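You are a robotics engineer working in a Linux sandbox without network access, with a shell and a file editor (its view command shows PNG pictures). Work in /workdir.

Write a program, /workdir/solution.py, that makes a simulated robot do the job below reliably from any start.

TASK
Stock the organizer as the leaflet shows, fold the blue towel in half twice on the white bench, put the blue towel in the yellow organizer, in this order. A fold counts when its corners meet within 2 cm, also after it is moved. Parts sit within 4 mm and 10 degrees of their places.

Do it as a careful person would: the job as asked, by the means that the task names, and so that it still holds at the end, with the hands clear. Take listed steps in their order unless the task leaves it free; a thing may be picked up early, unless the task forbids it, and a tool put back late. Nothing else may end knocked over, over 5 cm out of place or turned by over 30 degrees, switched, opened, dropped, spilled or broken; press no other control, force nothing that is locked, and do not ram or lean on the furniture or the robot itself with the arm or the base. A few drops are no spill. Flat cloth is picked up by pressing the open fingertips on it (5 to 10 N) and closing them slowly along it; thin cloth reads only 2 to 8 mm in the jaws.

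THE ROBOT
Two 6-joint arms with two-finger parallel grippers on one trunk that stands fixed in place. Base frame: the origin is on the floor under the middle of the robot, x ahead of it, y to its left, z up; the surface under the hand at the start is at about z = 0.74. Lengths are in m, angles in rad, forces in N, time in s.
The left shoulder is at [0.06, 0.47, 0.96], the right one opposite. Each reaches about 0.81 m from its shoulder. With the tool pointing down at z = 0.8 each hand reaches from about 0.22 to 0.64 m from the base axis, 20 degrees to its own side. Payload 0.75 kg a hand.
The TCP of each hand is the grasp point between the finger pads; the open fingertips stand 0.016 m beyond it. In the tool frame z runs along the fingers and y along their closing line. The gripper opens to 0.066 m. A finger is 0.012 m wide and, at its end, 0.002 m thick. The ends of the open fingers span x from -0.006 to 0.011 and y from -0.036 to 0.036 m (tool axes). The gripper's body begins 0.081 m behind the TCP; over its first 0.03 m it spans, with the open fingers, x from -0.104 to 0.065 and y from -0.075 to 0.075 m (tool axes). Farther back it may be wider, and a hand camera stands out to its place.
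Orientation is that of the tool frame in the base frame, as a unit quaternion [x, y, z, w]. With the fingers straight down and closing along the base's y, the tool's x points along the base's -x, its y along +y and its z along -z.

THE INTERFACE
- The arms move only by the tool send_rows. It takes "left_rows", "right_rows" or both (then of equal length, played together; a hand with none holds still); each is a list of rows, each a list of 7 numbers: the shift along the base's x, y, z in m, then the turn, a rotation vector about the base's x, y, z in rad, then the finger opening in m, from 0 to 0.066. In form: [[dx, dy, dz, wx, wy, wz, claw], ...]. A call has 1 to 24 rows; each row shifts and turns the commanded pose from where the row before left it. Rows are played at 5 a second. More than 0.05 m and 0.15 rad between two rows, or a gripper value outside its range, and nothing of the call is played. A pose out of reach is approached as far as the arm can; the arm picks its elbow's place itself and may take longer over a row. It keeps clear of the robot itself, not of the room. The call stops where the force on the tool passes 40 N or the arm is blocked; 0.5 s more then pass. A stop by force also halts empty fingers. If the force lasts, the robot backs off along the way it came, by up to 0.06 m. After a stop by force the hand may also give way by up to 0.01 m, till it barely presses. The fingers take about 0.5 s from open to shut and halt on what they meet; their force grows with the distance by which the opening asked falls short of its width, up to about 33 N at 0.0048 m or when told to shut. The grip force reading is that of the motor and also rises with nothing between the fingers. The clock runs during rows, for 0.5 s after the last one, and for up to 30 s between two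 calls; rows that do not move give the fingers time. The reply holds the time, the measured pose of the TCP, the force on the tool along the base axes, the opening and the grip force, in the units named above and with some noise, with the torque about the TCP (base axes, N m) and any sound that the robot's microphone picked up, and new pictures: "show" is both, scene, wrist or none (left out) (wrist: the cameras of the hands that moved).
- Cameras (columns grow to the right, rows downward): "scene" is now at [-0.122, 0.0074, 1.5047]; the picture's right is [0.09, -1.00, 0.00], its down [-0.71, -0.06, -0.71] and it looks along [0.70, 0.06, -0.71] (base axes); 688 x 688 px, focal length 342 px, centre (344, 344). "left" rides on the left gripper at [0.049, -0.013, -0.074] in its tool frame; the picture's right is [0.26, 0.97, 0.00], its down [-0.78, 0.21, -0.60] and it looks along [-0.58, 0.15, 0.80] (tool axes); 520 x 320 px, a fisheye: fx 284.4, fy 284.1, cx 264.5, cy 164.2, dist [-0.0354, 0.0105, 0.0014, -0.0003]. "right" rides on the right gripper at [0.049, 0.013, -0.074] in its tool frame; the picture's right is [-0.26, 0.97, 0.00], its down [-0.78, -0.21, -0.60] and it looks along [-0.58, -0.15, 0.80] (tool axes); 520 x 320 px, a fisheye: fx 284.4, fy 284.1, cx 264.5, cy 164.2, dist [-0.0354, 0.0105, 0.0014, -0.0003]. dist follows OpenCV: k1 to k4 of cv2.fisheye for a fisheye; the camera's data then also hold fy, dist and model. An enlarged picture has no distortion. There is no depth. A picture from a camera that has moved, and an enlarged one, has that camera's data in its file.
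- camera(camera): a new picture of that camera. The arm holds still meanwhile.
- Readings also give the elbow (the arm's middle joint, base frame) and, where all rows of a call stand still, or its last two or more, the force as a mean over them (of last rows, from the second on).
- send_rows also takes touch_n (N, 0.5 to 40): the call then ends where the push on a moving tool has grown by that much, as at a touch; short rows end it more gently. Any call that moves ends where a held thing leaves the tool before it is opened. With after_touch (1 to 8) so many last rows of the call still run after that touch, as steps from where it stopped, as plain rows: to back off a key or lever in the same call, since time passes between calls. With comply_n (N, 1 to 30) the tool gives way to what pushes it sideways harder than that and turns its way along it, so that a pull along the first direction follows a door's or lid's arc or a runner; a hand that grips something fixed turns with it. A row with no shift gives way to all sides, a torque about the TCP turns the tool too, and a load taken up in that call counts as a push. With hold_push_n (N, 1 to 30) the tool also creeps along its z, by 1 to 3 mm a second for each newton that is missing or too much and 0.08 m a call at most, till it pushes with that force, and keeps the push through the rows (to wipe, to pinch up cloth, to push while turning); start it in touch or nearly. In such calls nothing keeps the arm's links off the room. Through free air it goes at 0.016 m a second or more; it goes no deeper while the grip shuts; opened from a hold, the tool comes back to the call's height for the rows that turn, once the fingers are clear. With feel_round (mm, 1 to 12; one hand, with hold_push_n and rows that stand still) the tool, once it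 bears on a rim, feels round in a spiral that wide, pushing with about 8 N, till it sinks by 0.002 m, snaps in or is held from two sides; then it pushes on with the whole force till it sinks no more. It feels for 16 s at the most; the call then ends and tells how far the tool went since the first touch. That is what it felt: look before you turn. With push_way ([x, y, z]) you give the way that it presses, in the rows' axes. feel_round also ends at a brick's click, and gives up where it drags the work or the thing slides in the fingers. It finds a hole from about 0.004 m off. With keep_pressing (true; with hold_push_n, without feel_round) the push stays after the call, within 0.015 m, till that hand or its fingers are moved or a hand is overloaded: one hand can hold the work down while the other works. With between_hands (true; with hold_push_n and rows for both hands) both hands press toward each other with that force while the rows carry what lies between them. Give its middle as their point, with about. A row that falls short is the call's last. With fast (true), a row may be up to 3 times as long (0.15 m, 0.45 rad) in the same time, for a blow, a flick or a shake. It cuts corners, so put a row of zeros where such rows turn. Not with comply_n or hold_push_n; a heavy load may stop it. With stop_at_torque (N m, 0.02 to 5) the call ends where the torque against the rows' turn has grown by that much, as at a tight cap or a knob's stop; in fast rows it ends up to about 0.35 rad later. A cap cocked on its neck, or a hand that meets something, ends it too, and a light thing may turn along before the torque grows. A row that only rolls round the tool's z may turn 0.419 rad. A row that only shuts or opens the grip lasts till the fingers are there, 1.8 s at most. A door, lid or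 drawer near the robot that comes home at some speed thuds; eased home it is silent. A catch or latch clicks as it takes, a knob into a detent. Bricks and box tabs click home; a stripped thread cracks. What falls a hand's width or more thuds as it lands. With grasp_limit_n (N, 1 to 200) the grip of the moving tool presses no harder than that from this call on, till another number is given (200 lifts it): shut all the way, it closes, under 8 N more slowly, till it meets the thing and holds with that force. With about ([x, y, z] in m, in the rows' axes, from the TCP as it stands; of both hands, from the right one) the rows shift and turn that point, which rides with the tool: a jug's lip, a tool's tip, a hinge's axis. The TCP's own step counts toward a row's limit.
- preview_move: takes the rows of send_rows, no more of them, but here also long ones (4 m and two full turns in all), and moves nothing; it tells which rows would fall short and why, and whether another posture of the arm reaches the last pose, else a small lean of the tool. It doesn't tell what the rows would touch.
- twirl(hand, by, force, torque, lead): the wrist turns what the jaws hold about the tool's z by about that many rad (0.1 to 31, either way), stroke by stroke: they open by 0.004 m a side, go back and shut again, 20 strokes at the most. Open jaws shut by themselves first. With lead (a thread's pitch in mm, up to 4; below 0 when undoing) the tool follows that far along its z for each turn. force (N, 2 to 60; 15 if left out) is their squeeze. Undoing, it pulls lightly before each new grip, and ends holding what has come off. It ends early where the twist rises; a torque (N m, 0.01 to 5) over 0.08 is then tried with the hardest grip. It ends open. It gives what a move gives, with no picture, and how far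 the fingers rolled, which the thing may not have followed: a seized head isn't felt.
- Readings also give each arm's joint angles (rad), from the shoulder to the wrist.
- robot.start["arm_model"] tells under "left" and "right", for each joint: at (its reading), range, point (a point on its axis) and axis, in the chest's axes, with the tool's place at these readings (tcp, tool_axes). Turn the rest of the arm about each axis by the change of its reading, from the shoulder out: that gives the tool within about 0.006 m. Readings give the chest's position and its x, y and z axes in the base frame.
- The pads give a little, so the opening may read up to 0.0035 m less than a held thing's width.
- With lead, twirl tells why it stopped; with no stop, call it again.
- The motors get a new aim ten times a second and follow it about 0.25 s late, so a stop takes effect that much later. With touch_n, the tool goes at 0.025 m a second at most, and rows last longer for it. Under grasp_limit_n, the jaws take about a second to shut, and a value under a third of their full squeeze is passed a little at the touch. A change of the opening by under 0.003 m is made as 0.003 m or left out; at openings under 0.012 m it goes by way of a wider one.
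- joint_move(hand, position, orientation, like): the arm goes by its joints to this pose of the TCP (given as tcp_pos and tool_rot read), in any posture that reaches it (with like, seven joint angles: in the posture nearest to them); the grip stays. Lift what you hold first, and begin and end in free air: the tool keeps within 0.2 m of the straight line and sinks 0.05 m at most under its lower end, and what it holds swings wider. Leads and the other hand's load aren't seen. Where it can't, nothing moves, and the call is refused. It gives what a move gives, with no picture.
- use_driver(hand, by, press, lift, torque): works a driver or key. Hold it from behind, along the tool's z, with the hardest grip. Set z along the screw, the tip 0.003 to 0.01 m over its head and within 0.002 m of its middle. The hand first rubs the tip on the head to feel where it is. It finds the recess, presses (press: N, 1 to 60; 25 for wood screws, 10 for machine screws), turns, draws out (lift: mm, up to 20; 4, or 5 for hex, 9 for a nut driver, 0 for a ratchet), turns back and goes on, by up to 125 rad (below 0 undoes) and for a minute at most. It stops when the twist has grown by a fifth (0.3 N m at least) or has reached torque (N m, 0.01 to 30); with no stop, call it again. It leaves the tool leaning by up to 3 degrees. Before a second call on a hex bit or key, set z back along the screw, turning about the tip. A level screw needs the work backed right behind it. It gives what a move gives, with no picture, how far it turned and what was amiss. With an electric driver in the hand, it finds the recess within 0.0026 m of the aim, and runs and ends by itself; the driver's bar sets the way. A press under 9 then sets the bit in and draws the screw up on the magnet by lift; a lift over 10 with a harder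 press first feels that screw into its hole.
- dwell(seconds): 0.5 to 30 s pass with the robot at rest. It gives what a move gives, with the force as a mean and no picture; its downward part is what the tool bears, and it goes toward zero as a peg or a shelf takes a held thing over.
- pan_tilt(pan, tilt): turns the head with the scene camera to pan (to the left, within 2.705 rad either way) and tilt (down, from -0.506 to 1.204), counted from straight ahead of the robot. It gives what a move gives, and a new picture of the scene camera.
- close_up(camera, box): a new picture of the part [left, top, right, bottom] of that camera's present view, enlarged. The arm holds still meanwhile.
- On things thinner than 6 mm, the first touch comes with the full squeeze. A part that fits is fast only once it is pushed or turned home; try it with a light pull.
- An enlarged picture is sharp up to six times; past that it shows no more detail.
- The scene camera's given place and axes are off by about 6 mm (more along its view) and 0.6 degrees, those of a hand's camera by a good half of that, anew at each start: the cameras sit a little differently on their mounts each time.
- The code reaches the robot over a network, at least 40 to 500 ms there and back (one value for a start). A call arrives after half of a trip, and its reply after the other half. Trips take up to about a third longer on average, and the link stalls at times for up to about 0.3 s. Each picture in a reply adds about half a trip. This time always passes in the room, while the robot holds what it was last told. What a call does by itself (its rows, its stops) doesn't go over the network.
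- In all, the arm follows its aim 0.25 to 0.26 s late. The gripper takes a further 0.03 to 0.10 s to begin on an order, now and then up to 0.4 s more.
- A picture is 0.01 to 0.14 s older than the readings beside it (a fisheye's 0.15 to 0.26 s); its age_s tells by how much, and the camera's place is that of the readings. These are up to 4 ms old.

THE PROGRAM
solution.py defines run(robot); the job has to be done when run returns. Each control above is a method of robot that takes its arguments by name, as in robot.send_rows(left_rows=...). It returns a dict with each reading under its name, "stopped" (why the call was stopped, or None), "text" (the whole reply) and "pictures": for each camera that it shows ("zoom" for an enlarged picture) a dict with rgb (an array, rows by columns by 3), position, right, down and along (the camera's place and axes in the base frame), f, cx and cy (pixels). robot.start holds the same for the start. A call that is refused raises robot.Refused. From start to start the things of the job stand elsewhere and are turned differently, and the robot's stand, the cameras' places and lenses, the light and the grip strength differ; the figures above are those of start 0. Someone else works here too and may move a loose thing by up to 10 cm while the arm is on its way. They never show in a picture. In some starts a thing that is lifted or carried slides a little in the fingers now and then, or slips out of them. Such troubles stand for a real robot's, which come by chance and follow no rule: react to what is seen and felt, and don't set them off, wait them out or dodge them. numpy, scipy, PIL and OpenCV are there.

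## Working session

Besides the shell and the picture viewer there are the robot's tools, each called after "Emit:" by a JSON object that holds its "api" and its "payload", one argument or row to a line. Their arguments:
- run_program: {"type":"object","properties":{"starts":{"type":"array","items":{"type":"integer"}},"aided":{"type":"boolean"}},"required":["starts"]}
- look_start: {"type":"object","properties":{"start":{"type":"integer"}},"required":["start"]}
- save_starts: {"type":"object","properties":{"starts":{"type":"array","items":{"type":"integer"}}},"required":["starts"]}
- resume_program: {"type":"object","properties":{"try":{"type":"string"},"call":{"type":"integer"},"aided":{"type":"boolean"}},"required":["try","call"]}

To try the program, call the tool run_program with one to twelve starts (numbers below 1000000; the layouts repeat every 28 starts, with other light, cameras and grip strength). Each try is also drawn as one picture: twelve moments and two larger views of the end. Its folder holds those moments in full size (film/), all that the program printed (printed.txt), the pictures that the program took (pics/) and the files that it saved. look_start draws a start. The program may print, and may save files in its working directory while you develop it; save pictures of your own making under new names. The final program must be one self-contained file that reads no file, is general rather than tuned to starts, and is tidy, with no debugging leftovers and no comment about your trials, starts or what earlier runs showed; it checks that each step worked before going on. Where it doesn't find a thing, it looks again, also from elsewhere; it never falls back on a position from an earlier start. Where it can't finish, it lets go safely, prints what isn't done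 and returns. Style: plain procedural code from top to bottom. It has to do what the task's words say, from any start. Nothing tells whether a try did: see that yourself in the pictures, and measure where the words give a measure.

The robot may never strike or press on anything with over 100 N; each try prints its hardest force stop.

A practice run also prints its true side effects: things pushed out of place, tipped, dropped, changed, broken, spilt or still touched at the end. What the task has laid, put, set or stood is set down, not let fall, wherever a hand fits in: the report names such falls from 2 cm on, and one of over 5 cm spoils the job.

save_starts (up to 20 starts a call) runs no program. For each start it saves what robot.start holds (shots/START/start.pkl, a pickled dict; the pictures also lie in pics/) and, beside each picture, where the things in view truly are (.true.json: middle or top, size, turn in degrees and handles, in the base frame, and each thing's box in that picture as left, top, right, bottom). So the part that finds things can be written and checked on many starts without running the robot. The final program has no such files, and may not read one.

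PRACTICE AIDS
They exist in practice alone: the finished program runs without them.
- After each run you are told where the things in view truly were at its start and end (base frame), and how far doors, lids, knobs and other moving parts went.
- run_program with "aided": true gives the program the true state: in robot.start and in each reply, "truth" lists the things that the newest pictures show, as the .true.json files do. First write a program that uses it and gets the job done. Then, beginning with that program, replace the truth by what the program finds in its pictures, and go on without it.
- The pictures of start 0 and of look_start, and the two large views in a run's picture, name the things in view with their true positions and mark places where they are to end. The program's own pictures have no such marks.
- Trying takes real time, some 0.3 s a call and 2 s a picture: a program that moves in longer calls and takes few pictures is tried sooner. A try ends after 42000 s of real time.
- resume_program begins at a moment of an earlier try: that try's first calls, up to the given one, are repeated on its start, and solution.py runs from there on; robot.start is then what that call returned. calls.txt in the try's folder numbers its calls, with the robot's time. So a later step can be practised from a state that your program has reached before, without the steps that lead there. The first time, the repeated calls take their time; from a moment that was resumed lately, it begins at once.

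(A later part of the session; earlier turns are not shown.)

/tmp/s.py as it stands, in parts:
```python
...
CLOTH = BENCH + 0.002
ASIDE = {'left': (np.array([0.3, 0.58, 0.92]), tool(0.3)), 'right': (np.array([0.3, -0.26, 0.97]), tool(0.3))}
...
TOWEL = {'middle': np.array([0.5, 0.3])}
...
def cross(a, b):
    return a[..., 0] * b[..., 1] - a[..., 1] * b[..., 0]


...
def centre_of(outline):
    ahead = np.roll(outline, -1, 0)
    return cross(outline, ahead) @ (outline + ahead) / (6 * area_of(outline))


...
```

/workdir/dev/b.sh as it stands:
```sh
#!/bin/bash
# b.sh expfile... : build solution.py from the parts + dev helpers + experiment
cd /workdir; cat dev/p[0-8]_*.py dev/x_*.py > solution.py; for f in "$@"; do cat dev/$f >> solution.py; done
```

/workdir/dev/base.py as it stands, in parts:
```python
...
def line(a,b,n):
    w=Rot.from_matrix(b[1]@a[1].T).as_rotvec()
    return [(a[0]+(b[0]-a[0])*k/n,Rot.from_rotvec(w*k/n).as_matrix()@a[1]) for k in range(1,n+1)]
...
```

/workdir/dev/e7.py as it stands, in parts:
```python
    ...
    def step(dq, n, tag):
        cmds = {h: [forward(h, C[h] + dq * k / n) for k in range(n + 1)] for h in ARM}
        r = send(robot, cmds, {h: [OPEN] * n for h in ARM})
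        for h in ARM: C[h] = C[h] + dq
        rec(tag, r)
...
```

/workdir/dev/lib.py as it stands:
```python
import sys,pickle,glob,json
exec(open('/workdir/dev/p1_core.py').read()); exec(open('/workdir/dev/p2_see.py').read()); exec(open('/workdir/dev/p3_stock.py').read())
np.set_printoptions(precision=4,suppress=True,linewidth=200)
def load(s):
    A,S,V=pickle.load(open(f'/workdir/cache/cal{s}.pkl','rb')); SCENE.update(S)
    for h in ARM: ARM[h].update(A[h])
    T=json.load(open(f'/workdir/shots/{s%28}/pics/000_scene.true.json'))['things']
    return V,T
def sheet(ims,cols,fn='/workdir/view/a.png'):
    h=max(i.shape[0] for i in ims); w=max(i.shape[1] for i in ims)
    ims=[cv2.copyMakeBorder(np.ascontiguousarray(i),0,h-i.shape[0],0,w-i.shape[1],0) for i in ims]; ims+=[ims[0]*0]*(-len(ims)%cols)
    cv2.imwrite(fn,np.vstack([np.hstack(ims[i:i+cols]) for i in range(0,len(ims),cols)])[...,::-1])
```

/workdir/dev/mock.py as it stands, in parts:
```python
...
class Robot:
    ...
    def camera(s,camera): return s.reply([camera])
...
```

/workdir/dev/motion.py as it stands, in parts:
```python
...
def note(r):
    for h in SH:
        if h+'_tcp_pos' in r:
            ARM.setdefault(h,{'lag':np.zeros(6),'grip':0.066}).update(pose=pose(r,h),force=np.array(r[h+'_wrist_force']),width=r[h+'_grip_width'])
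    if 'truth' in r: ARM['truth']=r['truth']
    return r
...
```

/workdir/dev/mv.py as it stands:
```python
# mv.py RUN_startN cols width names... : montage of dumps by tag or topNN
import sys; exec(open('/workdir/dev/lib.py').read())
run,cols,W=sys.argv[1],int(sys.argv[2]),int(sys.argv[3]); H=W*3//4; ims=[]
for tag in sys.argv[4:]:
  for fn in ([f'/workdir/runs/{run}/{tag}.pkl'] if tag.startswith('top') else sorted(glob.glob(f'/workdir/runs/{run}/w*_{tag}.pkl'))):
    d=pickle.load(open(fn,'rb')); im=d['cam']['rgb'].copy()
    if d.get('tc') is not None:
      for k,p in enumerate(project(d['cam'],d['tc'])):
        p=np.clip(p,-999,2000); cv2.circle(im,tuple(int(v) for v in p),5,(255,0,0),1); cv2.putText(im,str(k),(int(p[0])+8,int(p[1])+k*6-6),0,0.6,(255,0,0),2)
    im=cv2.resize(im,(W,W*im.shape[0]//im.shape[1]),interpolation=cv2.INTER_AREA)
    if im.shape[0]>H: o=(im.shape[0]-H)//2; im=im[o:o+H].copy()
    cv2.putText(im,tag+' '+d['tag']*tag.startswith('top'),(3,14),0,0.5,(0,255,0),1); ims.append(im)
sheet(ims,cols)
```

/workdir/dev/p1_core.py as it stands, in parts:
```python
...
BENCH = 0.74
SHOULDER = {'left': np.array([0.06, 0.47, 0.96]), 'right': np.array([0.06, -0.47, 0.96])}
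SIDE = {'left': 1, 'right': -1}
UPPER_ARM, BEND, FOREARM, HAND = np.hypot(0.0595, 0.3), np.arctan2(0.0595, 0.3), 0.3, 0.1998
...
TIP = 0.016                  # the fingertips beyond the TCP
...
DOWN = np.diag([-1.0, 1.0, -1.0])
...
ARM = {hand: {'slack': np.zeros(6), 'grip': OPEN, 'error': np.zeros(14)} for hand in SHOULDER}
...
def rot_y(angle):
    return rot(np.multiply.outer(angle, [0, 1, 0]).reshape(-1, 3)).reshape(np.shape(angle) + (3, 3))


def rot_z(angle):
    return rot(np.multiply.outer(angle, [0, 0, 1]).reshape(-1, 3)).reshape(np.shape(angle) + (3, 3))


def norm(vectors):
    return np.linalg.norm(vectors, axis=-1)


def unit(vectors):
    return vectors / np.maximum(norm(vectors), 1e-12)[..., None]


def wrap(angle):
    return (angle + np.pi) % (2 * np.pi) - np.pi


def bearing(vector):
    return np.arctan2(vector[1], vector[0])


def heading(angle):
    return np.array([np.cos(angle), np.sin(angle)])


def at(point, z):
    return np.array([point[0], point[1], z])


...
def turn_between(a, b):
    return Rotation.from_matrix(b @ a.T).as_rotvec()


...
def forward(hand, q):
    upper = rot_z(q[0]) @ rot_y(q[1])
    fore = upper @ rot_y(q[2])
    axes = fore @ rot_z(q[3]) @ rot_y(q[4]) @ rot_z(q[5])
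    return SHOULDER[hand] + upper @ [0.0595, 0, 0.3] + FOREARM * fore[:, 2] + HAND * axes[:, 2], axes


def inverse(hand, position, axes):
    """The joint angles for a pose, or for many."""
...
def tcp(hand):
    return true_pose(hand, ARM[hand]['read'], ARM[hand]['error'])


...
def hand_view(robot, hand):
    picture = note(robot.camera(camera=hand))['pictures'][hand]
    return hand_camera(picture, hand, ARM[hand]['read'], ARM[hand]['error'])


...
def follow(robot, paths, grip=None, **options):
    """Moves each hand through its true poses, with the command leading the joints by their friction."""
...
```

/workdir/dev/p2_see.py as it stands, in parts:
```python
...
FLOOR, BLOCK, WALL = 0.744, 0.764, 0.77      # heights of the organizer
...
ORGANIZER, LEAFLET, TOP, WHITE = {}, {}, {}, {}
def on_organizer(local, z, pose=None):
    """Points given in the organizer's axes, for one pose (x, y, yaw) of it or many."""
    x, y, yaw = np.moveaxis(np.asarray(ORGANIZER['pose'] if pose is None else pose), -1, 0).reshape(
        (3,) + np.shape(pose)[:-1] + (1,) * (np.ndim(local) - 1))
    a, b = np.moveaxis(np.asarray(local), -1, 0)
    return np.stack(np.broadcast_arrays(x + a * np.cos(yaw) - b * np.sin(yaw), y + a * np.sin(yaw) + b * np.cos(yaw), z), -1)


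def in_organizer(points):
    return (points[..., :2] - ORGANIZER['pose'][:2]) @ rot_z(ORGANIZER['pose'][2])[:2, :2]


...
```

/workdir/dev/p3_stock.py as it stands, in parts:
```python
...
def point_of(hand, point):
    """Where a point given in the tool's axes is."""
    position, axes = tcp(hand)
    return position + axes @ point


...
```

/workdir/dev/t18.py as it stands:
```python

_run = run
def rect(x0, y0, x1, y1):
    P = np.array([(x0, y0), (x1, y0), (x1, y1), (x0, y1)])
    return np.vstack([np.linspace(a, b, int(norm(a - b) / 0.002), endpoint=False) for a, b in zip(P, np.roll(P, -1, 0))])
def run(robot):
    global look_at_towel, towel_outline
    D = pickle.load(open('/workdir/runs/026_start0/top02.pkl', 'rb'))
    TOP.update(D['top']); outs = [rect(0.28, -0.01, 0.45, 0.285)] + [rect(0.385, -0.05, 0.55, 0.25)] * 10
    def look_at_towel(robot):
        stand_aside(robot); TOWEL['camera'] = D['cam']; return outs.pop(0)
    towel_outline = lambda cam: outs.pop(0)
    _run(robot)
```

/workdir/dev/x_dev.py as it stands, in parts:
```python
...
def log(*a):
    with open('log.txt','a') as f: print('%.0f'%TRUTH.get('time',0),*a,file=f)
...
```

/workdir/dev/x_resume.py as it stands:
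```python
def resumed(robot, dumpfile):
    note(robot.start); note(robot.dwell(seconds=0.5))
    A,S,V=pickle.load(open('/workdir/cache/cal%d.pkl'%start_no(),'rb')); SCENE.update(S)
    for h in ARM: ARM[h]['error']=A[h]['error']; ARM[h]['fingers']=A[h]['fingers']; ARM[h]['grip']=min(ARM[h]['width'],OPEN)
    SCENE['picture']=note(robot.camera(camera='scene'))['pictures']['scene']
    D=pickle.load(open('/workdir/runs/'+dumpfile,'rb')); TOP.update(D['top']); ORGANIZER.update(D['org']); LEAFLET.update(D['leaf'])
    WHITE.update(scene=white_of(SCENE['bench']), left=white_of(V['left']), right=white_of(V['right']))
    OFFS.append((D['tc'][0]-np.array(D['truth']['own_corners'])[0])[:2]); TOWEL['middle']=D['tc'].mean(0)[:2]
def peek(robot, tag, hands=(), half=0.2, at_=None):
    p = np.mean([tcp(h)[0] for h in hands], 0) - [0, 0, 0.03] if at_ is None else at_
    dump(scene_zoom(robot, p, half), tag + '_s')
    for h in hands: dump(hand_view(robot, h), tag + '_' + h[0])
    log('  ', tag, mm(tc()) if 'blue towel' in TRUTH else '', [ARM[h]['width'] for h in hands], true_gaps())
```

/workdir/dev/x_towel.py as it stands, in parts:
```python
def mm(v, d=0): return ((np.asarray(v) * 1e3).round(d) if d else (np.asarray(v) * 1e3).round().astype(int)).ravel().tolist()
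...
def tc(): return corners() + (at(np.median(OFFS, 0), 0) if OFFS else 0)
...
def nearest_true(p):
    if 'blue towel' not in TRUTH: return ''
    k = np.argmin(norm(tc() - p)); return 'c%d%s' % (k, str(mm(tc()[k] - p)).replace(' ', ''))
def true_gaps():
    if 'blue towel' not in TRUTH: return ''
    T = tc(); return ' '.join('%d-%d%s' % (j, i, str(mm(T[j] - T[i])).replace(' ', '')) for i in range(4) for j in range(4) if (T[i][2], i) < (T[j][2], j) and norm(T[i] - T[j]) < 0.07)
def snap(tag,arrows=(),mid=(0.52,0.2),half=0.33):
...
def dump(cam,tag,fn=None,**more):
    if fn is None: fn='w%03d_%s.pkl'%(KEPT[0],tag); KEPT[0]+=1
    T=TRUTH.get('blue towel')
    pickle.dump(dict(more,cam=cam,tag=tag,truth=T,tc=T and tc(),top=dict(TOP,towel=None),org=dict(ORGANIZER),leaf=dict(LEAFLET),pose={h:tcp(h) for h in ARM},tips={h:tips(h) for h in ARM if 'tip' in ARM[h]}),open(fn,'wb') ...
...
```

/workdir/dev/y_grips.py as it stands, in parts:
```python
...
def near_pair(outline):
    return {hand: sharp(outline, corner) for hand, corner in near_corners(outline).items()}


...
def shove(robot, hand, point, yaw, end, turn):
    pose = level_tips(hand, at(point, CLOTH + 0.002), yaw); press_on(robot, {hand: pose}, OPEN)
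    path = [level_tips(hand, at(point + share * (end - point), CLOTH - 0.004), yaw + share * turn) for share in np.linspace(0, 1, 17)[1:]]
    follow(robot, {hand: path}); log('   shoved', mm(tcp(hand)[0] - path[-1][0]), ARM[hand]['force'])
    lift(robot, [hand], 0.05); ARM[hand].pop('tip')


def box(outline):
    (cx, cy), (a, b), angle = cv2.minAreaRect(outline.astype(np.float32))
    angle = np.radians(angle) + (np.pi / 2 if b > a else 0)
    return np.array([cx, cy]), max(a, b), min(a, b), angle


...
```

```bash
cd /workdir; cut -c1-250 runs/033_start0/log.txt; python3 dev/mv.py 033_start0 4 420 Aa_l Ab_l Ac_l Ad_l Aa_r Ab_r Ac_r Ad_r Aup_l Aup_r Bb_l Bb_r top01 top02 Oup_l top03
```

```text
203     down ([2, -2, -3], [-10, -9, -1])
206    shoved [3, -1, 2] [-16.6  13.    9.4]
213 TOP 0 A 0.5 [387, 247, 749, 386, -37, 750, 392, -50, 741, 385, 240, 741]
213 TRIAL A 1-2[-6,13,9] 0-3[2,7,8] c0[0,-4,7] c2[6,0,-1]
213    q [-0.5   0.43  2.4  -2.62  0.36 -1.82] [ 0.96  0.65  1.86 -1.6   0.11  0.18]
222     Aa l 0.0300  tip[-16,1,90] | r 0.0297 c1[20,7,10] c2[15,-7,1] tip[-11,2,1] |
225     Ab l 0.0300  tip[-17,1,87] | r 0.0297 c1[18,7,10] c2[13,-7,1] tip[-9,2,1] |
227     Ac l 0.0300  tip[-18,0,84] | r 0.0295 c1[10,7,10] c2[5,-6,1] tip[-1,2,1] |
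229     Ad l 0.0300  tip[-16,-1,82] | r 0.0297 c1[1,8,15] c2[3,-6,1] tip[9,2,1] |
234     Aup l 0.0000  tip[8,0,88] | r 0.0025 c1[-11,7,30] c2[2,-6,9] tip[30,-3,10] |
243 TOP 1 B 0.51 [387, 245, 749, 383, -43, 748, 394, -52, 741, 385, 238, 741]
243 TRIAL B 1-2[-11,9,7] 0-3[2,7,8] c0[-1,-4,7] c2[10,2,-1]
243    q [-0.51  0.43  2.4  -2.64  0.36 -1.82] [ 0.95  0.64  1.87 -1.71  0.11  0.28]
251     Ba l 0.0300  tip[-14,3,91] | r 0.0295 c1[19,7,8] c2[20,-7,1] tip[-12,1,8] |
254     Bb l 0.0300  tip[-14,2,89] | r 0.0295 c1[15,7,8] c2[17,-8,1] tip[-9,2,2] |
258     Bup l 0.0000  tip[5,1,93] | r 0.0018 c1[-5,9,29] c2[-21,-5,1] tip[26,-1,18] |
267 TOP 2 O 0.51 [387, 244, 749, 384, -43, 748, 387, -60, 741, 385, 237, 741]
267 TRIAL O 1-2[-3,17,7] 0-3[2,7,8] c0[-1,-3,7] c2[0,0,-1]
275     down ([2, -1, -1], [-8, -4, 3]) ([3, 4, 0], [7, -12, -1])
275    G0 [387, 243, 740, 386, -40, 748, 390, -56, 740, 385, 236, 740] [0.066, 0.066] 3-0[-2,-7,0] 1-2[-4,16,8]
280    gathered (0.0067, [68], 'c0[-8,4,-1]') (0.0032, [76], 'c2[-3,-2,-2]')
280    G1 [426, 202, 741, 423, 9, 742, 436, -6, 741, 422, 196, 741] [0.0067, 0.0032] 3-0[-4,-6,0] 1-2[-13,15,1]
284     Oup l 0.0040 c0[-4,-3,50] c3[-4,-7,48] tip[72,-3,59] | r 0.0030 c1[-1,20,49] c2[-1,0,46] tip[71,5,50] |
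292    Ofree [423, 209, 741, 411, 4, 741, 443, -5, 741, 420, 202, 741] [0.0658, 0.066] 3-0[-3,-7,0] 2-1[32,-9,0]
298 TOP 3 end 0.43 [423, 209, 741, 411, 4, 741, 443, -5, 741, 420, 202, 741]
298 3-0[-3,-7,0] 2-1[32,-9,0]
```

View /workdir/view/a.png

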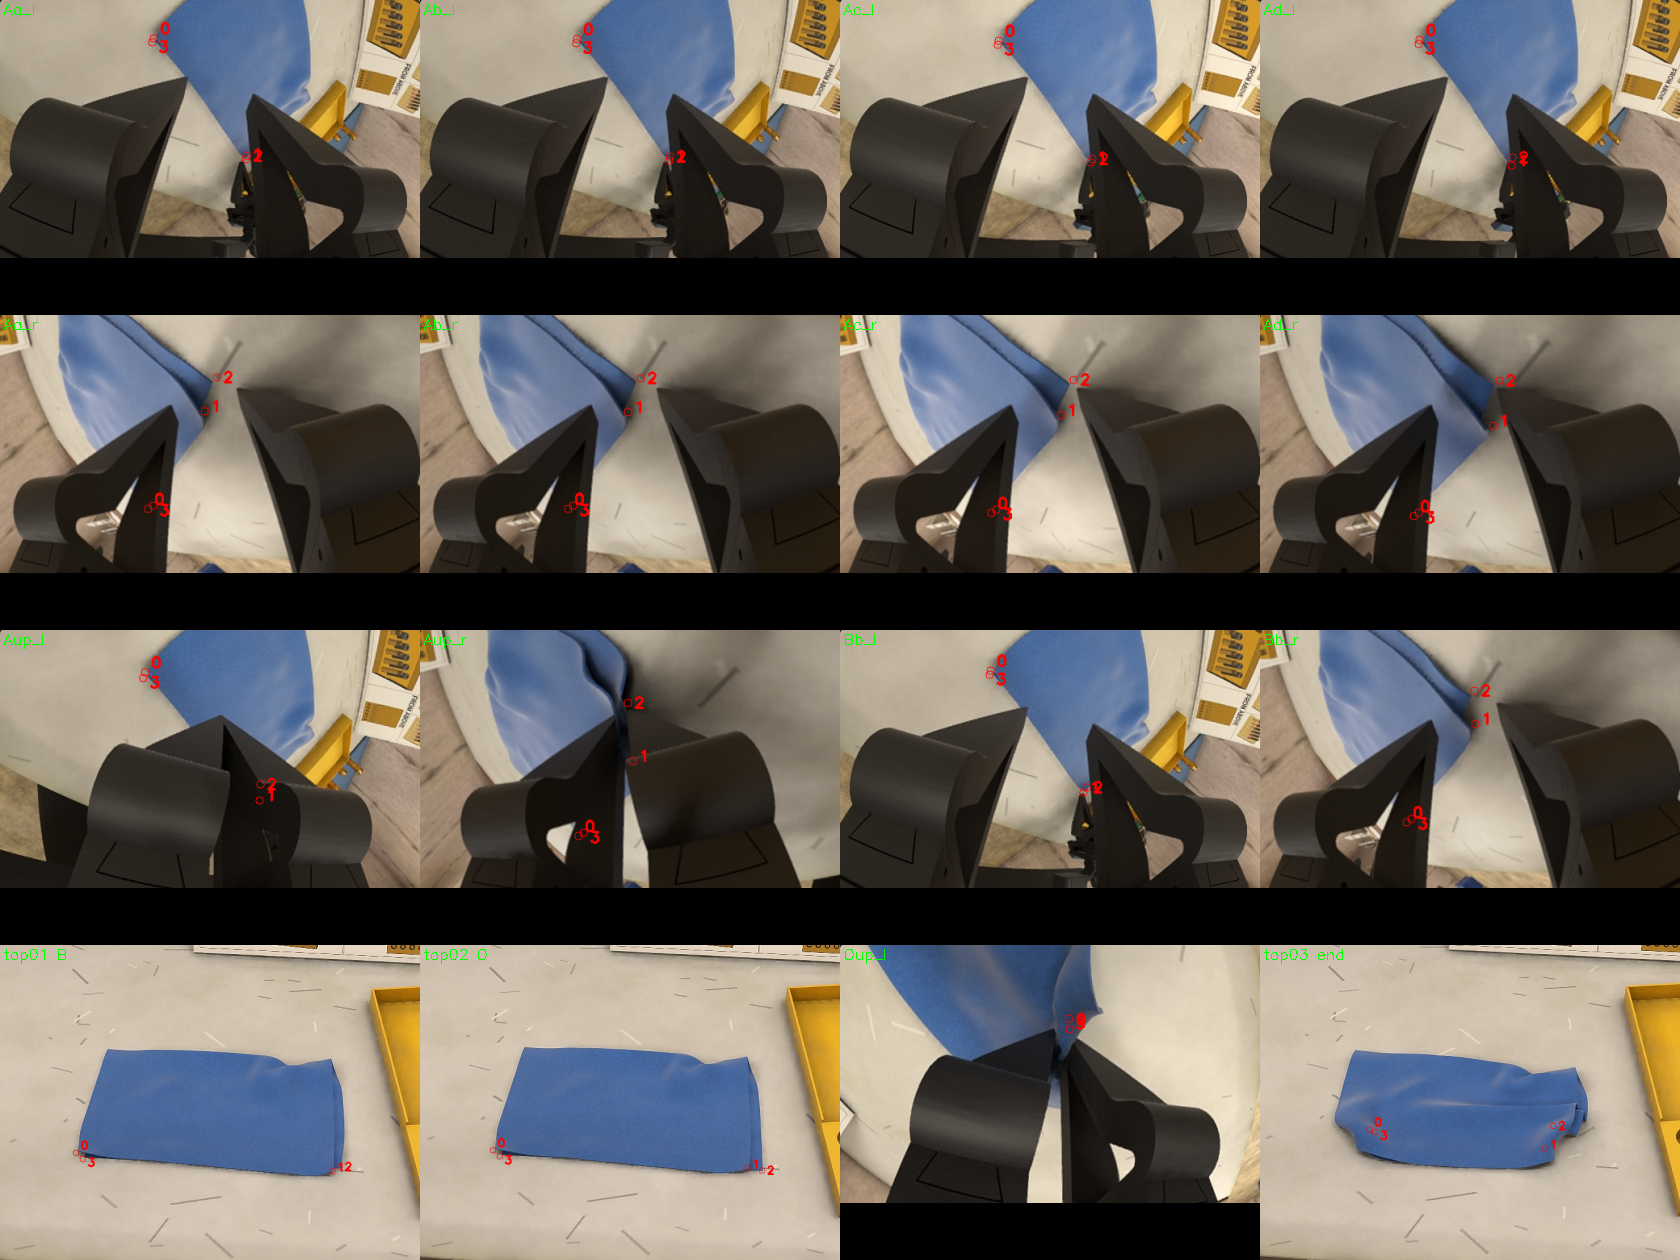

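```bash
cd /workdir; cat dev/lib.py | head -30; python3 - <<'E'
exec(open('/workdir/dev/p1_core.py').read())
import pickle
S=pickle.load(open('/workdir/shots/0/start.pkl','rb'))
print([ (j['range']) for j in S['arm_model']['left']['joints']] if 'joints' in S['arm_model']['left'] else S['arm_model']['left'])
np.set_printoptions(precision=2,suppress=True,linewidth=200)
def rolled(way, roll, yaw): return rot_z(way) @ rot_y(-roll) @ rot_z(yaw - way) @ DOWN
for hand,y in (('left',0.22),('right',0.07)):
  for y0 in (0,-np.pi*SIDE[hand]):
    print(hand,y0)
    for (x,z),f in zip(((0.36,0),(0.36,0.08),(0.37,0.15),(0.46,0.09),(0.52,0)),np.linspace(0,1,5)):
        A=rolled(-SIDE[hand]*np.pi/2,0.65,y0+SIDE[hand]*f*np.pi); p=np.array([x,y,BENCH+z])-TIP*A[:,2]
        print('  ',x,z,inverse(hand,p,A),'%.3f'%norm(p-HAND*A[:,2]-SHOULDER[hand]))
E
cat runs/033_start0/calls.txt | sed -n 100,112p | cut -c1-200
```

```text
import sys,pickle,glob,json
exec(open('/workdir/dev/p1_core.py').read()); exec(open('/workdir/dev/p2_see.py').read()); exec(open('/workdir/dev/p3_stock.py').read())
np.set_printoptions(precision=4,suppress=True,linewidth=200)
def load(s):
    A,S,V=pickle.load(open(f'/workdir/cache/cal{s}.pkl','rb')); SCENE.update(S)
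    for h in ARM: ARM[h].update(A[h])
    T=json.load(open(f'/workdir/shots/{s%28}/pics/000_scene.true.json'))['things']
    return V,T
def sheet(ims,cols,fn='/workdir/view/a.png'):
    h=max(i.shape[0] for i in ims); w=max(i.shape[1] for i in ims)
    ims=[cv2.copyMakeBorder(np.ascontiguousarray(i),0,h-i.shape[0],0,w-i.shape[1],0) for i in ims]; ims+=[ims[0]*0]*(-len(ims)%cols)
    cv2.imwrite(fn,np.vstack([np.hstack(ims[i:i+cols]) for i in range(0,len(ims),cols)])[...,::-1])
{'at': [0.88174, 0.16563, 0.0, 1.47288, 0.00209, 1.51198, 0.87895], 'range': [[-3.05433, 3.05433], [-1.81514, 1.22173], [0.0, 0.0], [0.03491, 3.10669], [-3.05433, 3.05433], [-1.8326, 2.19911], [-3.05433, 3.05433]], 'point': [[0.06, 0.47, -0.048], [0.06, 0.47, 0.0], [0.06, 0.47, 0.0], [0.1288, 0.3865, 0.2861], [0.2557, 0.2325, 0.2725], [0.3191, 0.1555, 0.2658], [0.3184, 0.1561, 0.161]], 'axis': [[0.0, 0.0, -1.0], [0.7718, 0.6359, 0.0], [0.0, 0.0, 0.0], [0.7718, 0.6359, 0.0], [-0.6344, 0.77, 0.0677], [0.7717, 0.636, -0.002], [0.0073, -0.0056, 1.0]], 'slides': [False, False, False, False, False, False, False], 'tcp': [0.3177, 0.1566, 0.066], 'tool_axes': [[-1.0, 0.0019, 0.0065], [0.0019, 1.0, 0.0056], [-0.0065, 0.0056, -1.0]]}
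left 0
   0.36 0 [-0.38  0.54  2.2  -1.38  0.61  0.88] 0.326
   0.36 0.08 [-0.38  0.29  2.21 -1.08  0.69 -0.29] 0.324
   0.37 0.15 [-0.37  0.13  2.12 -0.86  0.84 -1.36] 0.347
   0.46 0.09 [-0.29  0.48  1.81 -0.87  0.86 -2.05] 0.420
   0.52 0 [-0.25  0.82  1.52 -0.9   0.84 -2.76] 0.478
left -3.141592653589793
   0.36 0 [-0.38  0.54  2.2  -1.38  0.61 -2.27] 0.326
   0.36 0.08 [-0.38  0.29  2.21 -1.08  0.69  2.85] 0.324
   0.37 0.15 [-0.37  0.13  2.12 -0.86  0.84  1.78] 0.347
   0.46 0.09 [-0.29  0.48  1.81 -0.87  0.86  1.09] 0.420
   0.52 0 [-0.25  0.82  1.52 -0.9   0.84  0.38] 0.478
right 0
   0.36 0 [0.94 0.91 1.34 0.84 0.5  0.27] 0.510
   0.36 0.08 [0.94 0.74 1.35 0.67 0.61 1.25] 0.509
   0.37 0.15 [0.92 0.66 1.25 0.55 0.77 2.18] 0.524
   0.46 0.09 [0.8  0.98 0.85 0.57 0.9  2.89] 0.574
   0.52 0 [ 0.73  1.45  0.2   0.54  1.09 -2.57] 0.618
right 3.141592653589793
   0.36 0 [ 0.94  0.91  1.34  0.84  0.5  -2.88] 0.510
   0.36 0.08 [ 0.94  0.74  1.35  0.67  0.61 -1.89] 0.509
   0.37 0.15 [ 0.92  0.66  1.25  0.55  0.77 -0.96] 0.524
   0.46 0.09 [ 0.8   0.98  0.85  0.57  0.9  -0.25] 0.574
   0.52 0 [0.73 1.45 0.2  0.54 1.09 0.57] 0.618
100 212.9 s close_up
101 219.0 s send_rows
102 220.0 s send_rows
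103 221.1 s send_rows
104 222.3 s send_rows
105 222.6 s camera
106 223.0 s camera
107 223.4 s camera
108 224.6 s send_rows
109 224.9 s camera
110 225.3 s camera
111 225.7 s camera
112 227.0 s send_rows
```

```bash
cd /workdir; cat > dev/y_scoop.py <<'E'

def rolled(way, roll, yaw):
    return rot_z(way) @ rot_y(-roll) @ rot_z(yaw - way) @ DOWN


def finger(side, opening):
    return np.array([0.0025, side * (opening / 2 + 0.0025), TIP])


def swing(hand, start, end):
    """Poses between two poses, with each joint turning evenly."""
    first, last = inverse(hand, *start), inverse(hand, *end)
    count = int(max(norm(end[0] - start[0]) / 0.04, np.abs(last - first).max() / 0.16, norm(turn_between(start[1], end[1])) / 0.125)) + 1
    return [forward(hand, q) for q in np.linspace(first, last, count + 1)[1:]]


def stretched(hand, point, axes, tip):
    """The pose with this point of the tool at a place, leaning away from the shoulder as much as the reach asks for."""
    toward, leans = bearing(point - SHOULDER[hand]), np.arange(0, 0.8, 0.01)
    turned = rot_z(toward) @ rot_y(-leans) @ rot_z(-toward) @ axes
    positions = point - turned @ tip
    best = np.argmin(leans + 40 * np.maximum(norm(positions - HAND * turned[..., 2] - SHOULDER[hand]) - 0.572, 0))
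    return positions[best], turned[best]


def rel(hand, grip, tip):
    T = tc(); P = point_of(hand, tip); u = heading(grip['way'])
    near = [k for k in range(4) if norm(T[k] - P) < 0.07]
    return ' '.join('c%d%s' % (k, str(mm([(T[k] - P)[:2] @ u, cross(u, (T[k] - P)[:2]), T[k][2] - BENCH])).replace(' ', '')) for k in near) + ' tip%s' % str(mm([(P[:2] - grip['point']) @ u, cross(u, P[:2] - grip['point']), P[2] - BENCH])).replace(' ', '')


def look(robot, tag, grips):
    for h in grips: dump(hand_view(robot, h), tag + '_' + h[0])
    note(robot.camera(camera='scene'))
    log('   ', tag, *[h[0] + ' %.4f ' % ARM[h]['width'] + rel(h, g, finger(g['side'], ARM[h]['width'])) + ' |' for h, g in grips.items()])


def scoop_pose(hand, grip, s, h, opening):
    return stretched(hand, at(grip['point'] + s * heading(grip['way']), BENCH + h), rolled(grip['way'], grip['roll'], grip['yaw']), finger(grip['side'], opening))


def scoop(robot, grips, stations, tag, opening=0.03):
    for hand, g in grips.items():
        g['side'] = -np.sign(rolled(g['way'], g['roll'], g['yaw'])[2, 1])
    P = lambda h, s, z, o=opening: scoop_pose(h, grips[h], s, z, o)
    log('   q', *[np.round(inverse(h, *P(h, -0.01, 0)), 2) for h in grips])
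    follow(robot, {h: swing(h, tcp(h), P(h, -0.012, 0.13)) + line(h, P(h, -0.012, 0.13), P(h, -0.012, 0.03), 0.048) for h in grips}, grip=opening)
    follow(robot, {h: line(h, tcp(h), P(h, -0.012, 0.008), 0.02) for h in grips})
    follow(robot, {h: line(h, tcp(h), P(h, -0.012, -0.002), 0.006) for h in grips}); look(robot, tag + 'a', grips)
    for k, group in enumerate(stations):
        follow(robot, {h: [P(h, s, z) for s, z in group] for h in grips}); look(robot, tag + 'bcde'[k], grips)
    s, z = stations[-1][-1]; openings = np.r_[np.linspace(opening, 0, 5)[1:], 0]
    follow(robot, {h: [P(h, s, z, o) for o in openings] for h in grips}, grip=openings)
    follow(robot, {h: line(h, tcp(h), P(h, s, 0.05, 0), 0.015) for h in grips}); look(robot, tag + 'up', grips)
    return s


def withdraw(robot, grips, s, z):
    steps = ((s, z, 0.008), (s, z, 0.016), (s - 0.012, z, 0.016), (s - 0.024, z, 0.016), (s - 0.036, z + 0.002, 0.016), (s - 0.045, z + 0.03, 0.016))
    follow(robot, {h: [scoop_pose(h, g, *step) for step in steps] for h, g in grips.items()}, grip=[step[2] for step in steps])


def away(robot):
    follow(robot, {h: line(h, tcp(h), (at(tcp(h)[0], max(0.88, tcp(h)[0][2])), tcp(h)[1]), 0.045) + swing(h, (at(tcp(h)[0], max(0.88, tcp(h)[0][2])), tcp(h)[1]), ASIDE[h]) for h in ARM})


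def side_grips(pair, inset=0.013, roll=0.65):
    along = unit(pair['left']['point'] - pair['right']['point']); ahead = np.array([along[1], -along[0]])
    return {h: {'point': pair[h]['point'] + inset * ahead, 'way': bearing(-SIDE[h] * along), 'roll': roll, 'yaw': bearing(ahead) + np.pi * (h == 'right')} for h in ARM}
E
cat > dev/e19.py <<'E'

RISE = [[(-0.004, -0.002), (0.004, -0.002)], [(0.008, 0.004), (0.012, 0.009), (0.017, 0.014)], [(0.023, 0.013), (0.028, 0.009)]]
def run(robot):
    resumed(robot, '026_start0/top03.pkl')
    try:
        outline = look_at_towel(robot); middle, long, short, angle = box(outline); along = np.pi / 2 + wrap(2 * (angle - np.pi / 2)) / 2
        shove(robot, 'left', middle, along - np.pi / 2, np.array([0.35 + short / 2, 0.16]), np.pi / 2 - along)
        TOWEL['middle'] = np.array([0.44, 0.16])
        for tag, stations in (('A', RISE),):
            outline = look_at_towel(robot); pair = near_pair(outline); snap(tag)
            log('TRIAL', tag, true_gaps(), *[nearest_true(at(c['point'], CLOTH)) for c in pair.values()])
            grips = side_grips(pair); s = scoop(robot, grips, stations, tag)
            follow(robot, {h: line(h, tcp(h), scoop_pose(h, g, s, 0.004, 0), 0.015) for h, g in grips.items()})
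            withdraw(robot, grips, s, 0.004); away(robot)
        outline = look_at_towel(robot); snap('A'); log('AFTER', true_gaps()); middle, long, short, angle = box(outline); along = np.pi / 2 + wrap(2 * (angle - np.pi / 2)) / 2
        shove(robot, 'left', middle, along - np.pi / 2, np.array([0.35 + long / 2, 0.135]), -along)
        TOWEL['middle'] = np.array([0.5, 0.135])
        outline = look_at_towel(robot); pair = near_pair(outline); snap('turned'); log('TURNED', true_gaps(), box(outline))
        grips = side_grips(pair); s = scoop(robot, grips, RISE, 'F'); tip = finger(0, 0)
        start = {h: point_of(h, tip) for h in ARM}; yaw0 = {h: grips[h]['yaw'] for h in ARM}
        T = tc(); held = np.argsort(norm(T - start['left']))[:2]; far = [k for k in range(4) if k not in held]
        def flipped(h, point, share):
            return stretched(h, point, rolled(grips[h]['way'], grips[h]['roll'], yaw0[h] + SIDE[h] * np.pi * share), tip)
        def carry(ways):
            paths = {}
            for h, way in ways.items():
                way = np.array(way); way = np.vstack([np.linspace(a, b, int(abs(b[3] - a[3]) * np.pi / 0.14) + 2)[1:] for a, b in zip(way[:-1], way[1:])])
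                paths[h] = [flipped(h, p[:3], p[3]) for p in way]
            follow(robot, paths)
        up = {h: at(start[h][:2] + [0.02, 0], BENCH + 0.145) for h in ARM}
        carry({h: [[*start[h], 0], [*at(start[h], BENCH + 0.09), 0.25], [*up[h], 0.5]] for h in ARM}); look(robot, 'Fmid', grips); peek(robot, 'Fmid', at_=np.array([0.45, 0.135, 0.8]))
        T = tc(); offset = (start['left'] - T[held].mean(0)); goal = T[far].mean(0)[:2] + [-0.013, -0.022]
        goals = {'left': goal, 'right': goal + (start['right'] - start['left'])[:2]}; log('  goal', mm(goal), mm(point_of('left', tip) - T[held].mean(0)))
        carry({h: [[*up[h], 0.5]] + [[*(goals[h] - [d, 0]), BENCH + z, f] for d, z, f in ((0.085, 0.118, 0.65), (0.04, 0.08, 0.8), (0.015, 0.04, 0.95))] for h in ARM}); look(robot, 'Fnear', grips); peek(robot, 'Fnear', at_=np.array([0.45, 0.135, 0.8]))
        carry({h: [[*(goals[h] - [0.015, 0]), BENCH + 0.04, 0.95], [*goals[h], BENCH + 0.02, 1], [*goals[h], BENCH + 0.011, 1]] for h in ARM})
        for h, g in grips.items(): g.update(point=goals[h], yaw=yaw0[h] + SIDE[h] * np.pi, side=-g['side'])
        look(robot, 'Flow', grips); withdraw(robot, grips, -0.002, 0.008); away(robot)
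        TOWEL['middle'] = goal - 0.06
        outline = look_at_towel(robot); snap('F2'); log('FOLD2', true_gaps(), box(outline))
        middle, long, short, angle = box(outline); right = outline[np.argmin(norm((outline - middle + [0, 0.1]) * [4, 1]))]
        grips = {'right': {'point': right, 'way': np.pi / 2, 'roll': 0.65, 'yaw': 0}}; g = grips['right']
        s = scoop(robot, grips, RISE, 'T', 0.045); start = point_of('right', tip)
        turn = ORGANIZER['pose'][2]; before, beyond = on_organizer([0.058, 0.15], 0)[:2], on_organizer([0.058, -0.065], 0)[:2]
        way = [[*start, 0], [*(before + start[:2]) / 2, 0.79, turn / 2], [*before, 0.8, turn], [*(0.3 * before + 0.7 * beyond), 0.8, turn], [*beyond, 0.775, turn], [*beyond, FLOOR + 0.008, turn]]
        way = np.array(way); way = np.vstack([np.linspace(a, b, int(norm(b[:3] - a[:3]) / 0.02) + 2)[1:] for a, b in zip(way[:-1], way[1:])])
        follow(robot, {'right': [stretched('right', p[:3], rolled(np.pi / 2 + p[3], np.interp(k, [0, len(way)], [0.65, 0.3]), p[3]), tip) for k, p in enumerate(way)]})
        g.update(point=beyond, way=np.pi / 2 + turn, yaw=turn, roll=0.3); look(robot, 'Tlow', grips); peek(robot, 'Tlow', ['right'])
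        steps = ((0, 0.011, 0.012), (0, 0.011, 0.024), (-0.012, 0.015, 0.024), (-0.024, 0.025, 0.024), (-0.032, 0.06, 0.024))
        follow(robot, {'right': [scoop_pose('right', g, *step) for step in steps]}, grip=[step[2] for step in steps]); away(robot)
        TOWEL['middle'] = on_organizer([0.055, 0], 0)[:2]
        outline = look_at_towel(robot); snap('T', mid=(0.52, -0.15)); log('PUT', true_gaps(), box(outline), mm(in_organizer(centre_of(outline))))
    except GiveUp as e: log('GIVEUP', e)
E
sed -i 's/outs = .*/outs = [rect(0.28, -0.01, 0.45, 0.285)] + [rect(0.35, 0.01, 0.52, 0.31)] * 2 + [rect(0.35, 0.05, 0.65, 0.22), rect(0.37, 0.05, 0.52, 0.22)]*2/' dev/t18.py
dev/b.sh y_grips.py y_scoop.py e19.py t18.py; python3 dev/mock.py 0 | tail -40; dev/b.sh y_grips.py y_scoop.py e19.py;  grep -E " q |TRIAL" /tmp/mock/999_start0/log.txt | cut -c1-200
```

```text
mock ok: calls 110 sim s 121 pics 56
18 TRIAL A  c1[61,-25,22] c1[61,275,22]
18    q [-0.11  0.48  2.26 -1.18  0.71  0.94] [ 0.87  0.77  1.59  1.02  0.48 -3.14]
60    q [-0.38  0.51  2.18 -1.32  0.62  0.8 ] [ 0.92  0.85  1.42  0.88  0.5  -2.93]
96    q [0.8  1.03 1.01 0.69 0.73 0.36]
```

```bash
cd /workdir; python3 - <<'E'
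s=open('dev/e19.py').read()
s=s.replace("grips = side_grips(pair); s = scoop(robot, grips, stations, tag)","grips = side_grips(pair); grips['right']['yaw'] -= np.pi; s = scoop(robot, grips, stations, tag)")
s=s.replace("grips = side_grips(pair); s = scoop(robot, grips, RISE, 'F')","grips = side_grips(pair); grips['right']['yaw'] += 0.15; grips['right']['way'] += 0.15; s = scoop(robot, grips, RISE, 'F')")
open('dev/e19.py','w').write(s)
E
dev/b.sh y_grips.py y_scoop.py e19.py t18.py; python3 dev/mock.py 0 | tail -40; dev/b.sh y_grips.py y_scoop.py e19.py;  grep -E " q |TRIAL" /tmp/mock/999_start0/log.txt | cut -c1-200
```

```text
mock ok: calls 108 sim s 116 pics 56
18 TRIAL A  c1[61,-25,22] c1[61,275,22]
18    q [-0.11  0.48  2.26 -1.18  0.71  0.94] [0.86 0.78 1.57 1.01 0.49 0.01]
55    q [-0.38  0.51  2.18 -1.32  0.62  0.8 ] [ 0.89  0.88  1.34  0.86  0.63 -3.04]
91    q [0.8  1.03 1.01 0.69 0.73 0.36]
```

```bash
cd /workdir; sed -i "s/\['yaw'\] += 0.15; grips\['right'\]\['way'\] += 0.15/['yaw'] -= 0.15; grips['right']['way'] -= 0.15/" dev/e19.py
dev/b.sh y_grips.py y_scoop.py e19.py t18.py; python3 dev/mock.py 0 | tail -40; dev/b.sh y_grips.py y_scoop.py e19.py;  grep -E " q |TRIAL" /tmp/mock/999_start0/log.txt | cut -c1-200
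```

```text
mock ok: calls 108 sim s 116 pics 56
18 TRIAL A  c1[61,-25,22] c1[61,275,22]
18    q [-0.11  0.48  2.26 -1.18  0.71  0.94] [0.86 0.78 1.57 1.01 0.49 0.01]
55    q [-0.38  0.51  2.18 -1.32  0.62  0.8 ] [ 0.95  0.82  1.47  0.85  0.37 -2.77]
91    q [0.8  1.03 1.01 0.69 0.73 0.36]
```

Emit:
{"api": "resume_program", "payload": {
  "try": "026_start0",
  "call": 90,
  "aided": true
}}

```text
start 0: the program ran to its end; ended at 325 s after 111 calls; force stops 1, the hardest at 50 N; side effects: none; picture: runs/034_start0/film.png
truly, at the start (base frame, m): yellow organizer middle [0.462, 0.026, 0.755], turned -81.0 degrees; brass pipe nipple middle [0.318, -0.196, 0.759], turned -177.0 degrees; brass pipe nipple middle [0.632, -0.241, 0.765], turned 127.0 degrees; brass pipe nipple middle [0.553, -0.187, 0.772], turned 106.0 degrees; brass pipe nipple middle [0.576, -0.286, 0.778], turned -31.0 degrees; brass pipe nipple middle [0.661, -0.173, 0.784], turned -54.0 degrees; brass pipe nipple middle [0.438, -0.279, 0.791], turned -87.0 degrees; black pipe nipple middle [0.552, -0.35, 0.759], turned -84.0 degrees; black pipe nipple middle [0.343, -0.355, 0.765], turned -179.0 degrees; black pipe nipple middle [0.451, -0.177, 0.772], turned -65.0 degrees; black pipe nipple middle [0.296, -0.277, 0.778], turned 66.0 degrees; black pipe nipple middle [0.35, -0.257, 0.784], turned 119.0 degrees; black pipe nipple middle [0.504, -0.215, 0.791], turned 176.0 degrees; blue towel middle [0.475, 0.37, 0.755], its own corners [[0.439, 0.372, 0.741], [0.402, 0.289, 0.764], [0.508, 0.244, 0.741], [0.585, 0.468, 0.741]], 36% lying open; white bench top [0.595, 0.215, 0.74], turned -90.0 degrees; yellow organizer top [0.516, 0.034, 0.744], turned -81.0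 degrees
truly, at the end (base frame, m): yellow organizer middle [0.509, -0.238, 0.755], turned -81.0 degrees; brass pipe nipple middle [0.318, -0.196, 0.759], turned -177.0 degrees; brass pipe nipple middle [0.654, -0.355, 0.765], turned 128.0 degrees; brass pipe nipple middle [0.58, -0.367, 0.772], turned 111.0 degrees; brass pipe nipple middle [0.601, -0.364, 0.778], turned -8.0 degrees; brass pipe nipple middle [0.694, -0.348, 0.784], turned -63.0 degrees; brass pipe nipple middle [0.456, -0.387, 0.791], turned -92.0 degrees; black pipe nipple middle [0.557, -0.373, 0.759], turned -83.0 degrees; black pipe nipple middle [0.341, -0.359, 0.765], turned 176.0 degrees; black pipe nipple middle [0.485, -0.386, 0.772], turned -69.0 degrees; black pipe nipple middle [0.296, -0.277, 0.778], turned 66.0 degrees; black pipe nipple middle [0.374, -0.403, 0.784], turned 113.0 degrees; black pipe nipple middle [0.532, -0.378, 0.791], turned 171.0 degrees; blue towel middle [0.567, -0.218, 0.756], its own corners [[0.642, -0.099, 0.768], [0.443, -0.187, 0.777], [0.434, -0.175, 0.776], [0.648, -0.093, 0.766]], 41% lying open; white bench top [0.595, 0.215, 0.74], turned -90.0 degrees; yellow organizer top [0.564, -0.229, 0.744], turned -81.0 degrees
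```

```bash
cd /workdir; cut -c1-250 runs/034_start0/log.txt; python3 dev/mv.py 034_start0 4 420 Ab_l Ac_l Ad_l Aup_l Ab_r Ac_r Ad_r Aup_r top01 top02 Fup_l Fmid_s Fnear_s top03 Tlow_s top04
```

```text
201     down ([2, -1, -3], [-2, -9, 4])
205    shoved [0, -7, 3] [-14.    6.7  13.3]
211 TOP 0 A 0.51 [359, 308, 748, 330, 27, 750, 335, 13, 741, 357, 302, 741]
211 TRIAL A 1-2[-5,14,9] 0-3[2,6,7] c0[-2,-4,6] c2[5,-2,-1]
211    q [-0.1   0.52  2.17 -1.04  0.78  0.89] [0.92 0.73 1.66 1.1  0.36 0.05]
218     Aa l 0.0297 c0[18,-16,8] c3[24,-18,1] tip[-13,1,0] | r 0.0295 c1[23,15,10] c2[10,9,1] tip[-11,-1,0] |
220   STOP stopped in row 2 (left hand): the force on the tool passed its limit at 50 N (the readings
220     Ab l 0.0297 c0[17,-16,8] c3[23,-18,1] tip[-13,1,0] | r 0.0288 c1[13,15,20] c2[4,11,1] tip[2,-2,0] |
223     Ac l 0.0300 c0[8,-4,25] c3[-5,-16,4] tip[16,-1,14] | r 0.0295 c1[20,7,43] c2[7,9,18] tip[14,-4,20] |
225     Ad l 0.0300 c0[9,4,21] c3[-15,-17,4] tip[26,0,13] | r 0.0295 c1[1,7,36] c2[3,5,2] tip[27,1,10] |
230     Aup l 0.0000 c0[-19,-15,7] c3[-15,-17,1] tip[28,-1,45] | r 0.0025 c1[-9,4,65] c2[10,2,36] tip[25,-1,43] |
238 TOP 1 A 0.51 [358, 325, 744, 329, 41, 768, 336, 50, 741, 356, 319, 741]
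238 AFTER 1-2[-7,-9,27] 0-3[2,6,3]
245     down ([0, 1, -3], [-5, -6, 5])
249    shoved [4, -2, 3] [-14.9  10.5   9.3]
255 TOP 2 turned 0.51 [611, 258, 744, 344, 148, 752, 339, 140, 741, 605, 256, 741]
255 TURNED 1-2[5,8,11] 0-3[6,2,3] (array([0.5058, 0.1239]), 0.30370980501174927, 0.1687690168619156, np.float64(0.3837681376936298))
255    q [-0.73  0.49  2.24 -2.29  0.3   1.04] [0.72 0.96 1.18 0.8  0.89 3.06]
265     Fa l 0.0295 c1[8,-6,12] c2[13,-14,1] tip[-12,2,4] | r 0.0302  tip[-11,0,73] |
267     Fb l 0.0295 c1[3,-5,12] c2[8,-13,1] tip[-7,1,1] | r 0.0302  tip[-10,0,64] |
269     Fc l 0.0295 c1[-2,-2,17] c2[0,-11,1] tip[1,-1,3] | r 0.0302  tip[-6,2,52] |
272     Fd l 0.0295 c1[2,1,36] c2[-5,-7,9] tip[21,0,10] | r 0.0302  tip[9,3,20] |
276     Fup l 0.0000 c1[-37,-5,15] c2[-34,-14,1] tip[37,1,40] | r 0.0000  tip[33,-2,32] |
280     Fmid l 0.0000  tip[49,15,147] | r 0.0000  tip[30,-22,154] |
280    Fmid [611, 258, 744, 346, 145, 755, 340, 138, 741, 605, 256, 741] [] 1-2[6,7,14] 0-3[6,2,3]
280   goal [595, 235] [44, -31, 139]
284     Fnear l 0.0000  tip[8,140,126] | r 0.0000  tip[87,-128,115] |
284    Fnear [611, 258, 744, 346, 145, 755, 340, 138, 741, 605, 256, 741] [] 1-2[6,7,14] 0-3[6,2,3]
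287     Flow l 0.0000  tip[-20,-88,101] | r 0.0000  tip[-2,118,109] |
295 TOP 3 F2 0.51 [611, 258, 744, 346, 145, 755, 340, 138, 741, 605, 256, 741]
295 FOLD2 1-2[6,7,14] 0-3[6,2,3] (array([0.506 , 0.1232]), 0.3043883740901947, 0.16842126846313477, np.float64(0.3876093813814192))
295    q [0.7  1.12 0.87 0.77 0.75 0.21]
302     Ta r 0.0450  tip[-10,0,0] |
304     Tb r 0.0450  tip[-1,-6,0] |
306     Tc r 0.0450  tip[19,5,4] |
308     Td r 0.0450  tip[28,-1,13] |
312     Tup r 0.0022  tip[27,1,41] |
318     Tlow r 0.0022  tip[0,5,21] |
318    Tlow [650, -100, 768, 451, -188, 777, 442, -176, 776, 657, -94, 766] [0.0022] 1-2[9,-12,1] 0-3[-7,-6,2]
325 TOP 4 T 0.41 [650, -100, 768, 451, -188, 777, 442, -176, 776, 656, -94, 766]
325 PUT 1-2[9,-12,1] 0-3[-6,-6,2] (array([ 0.6024, -0.2232]), 0.26588261127471924, 0.18362632393836975, np.float64(0.3529418150493672)) [95, 8]
```

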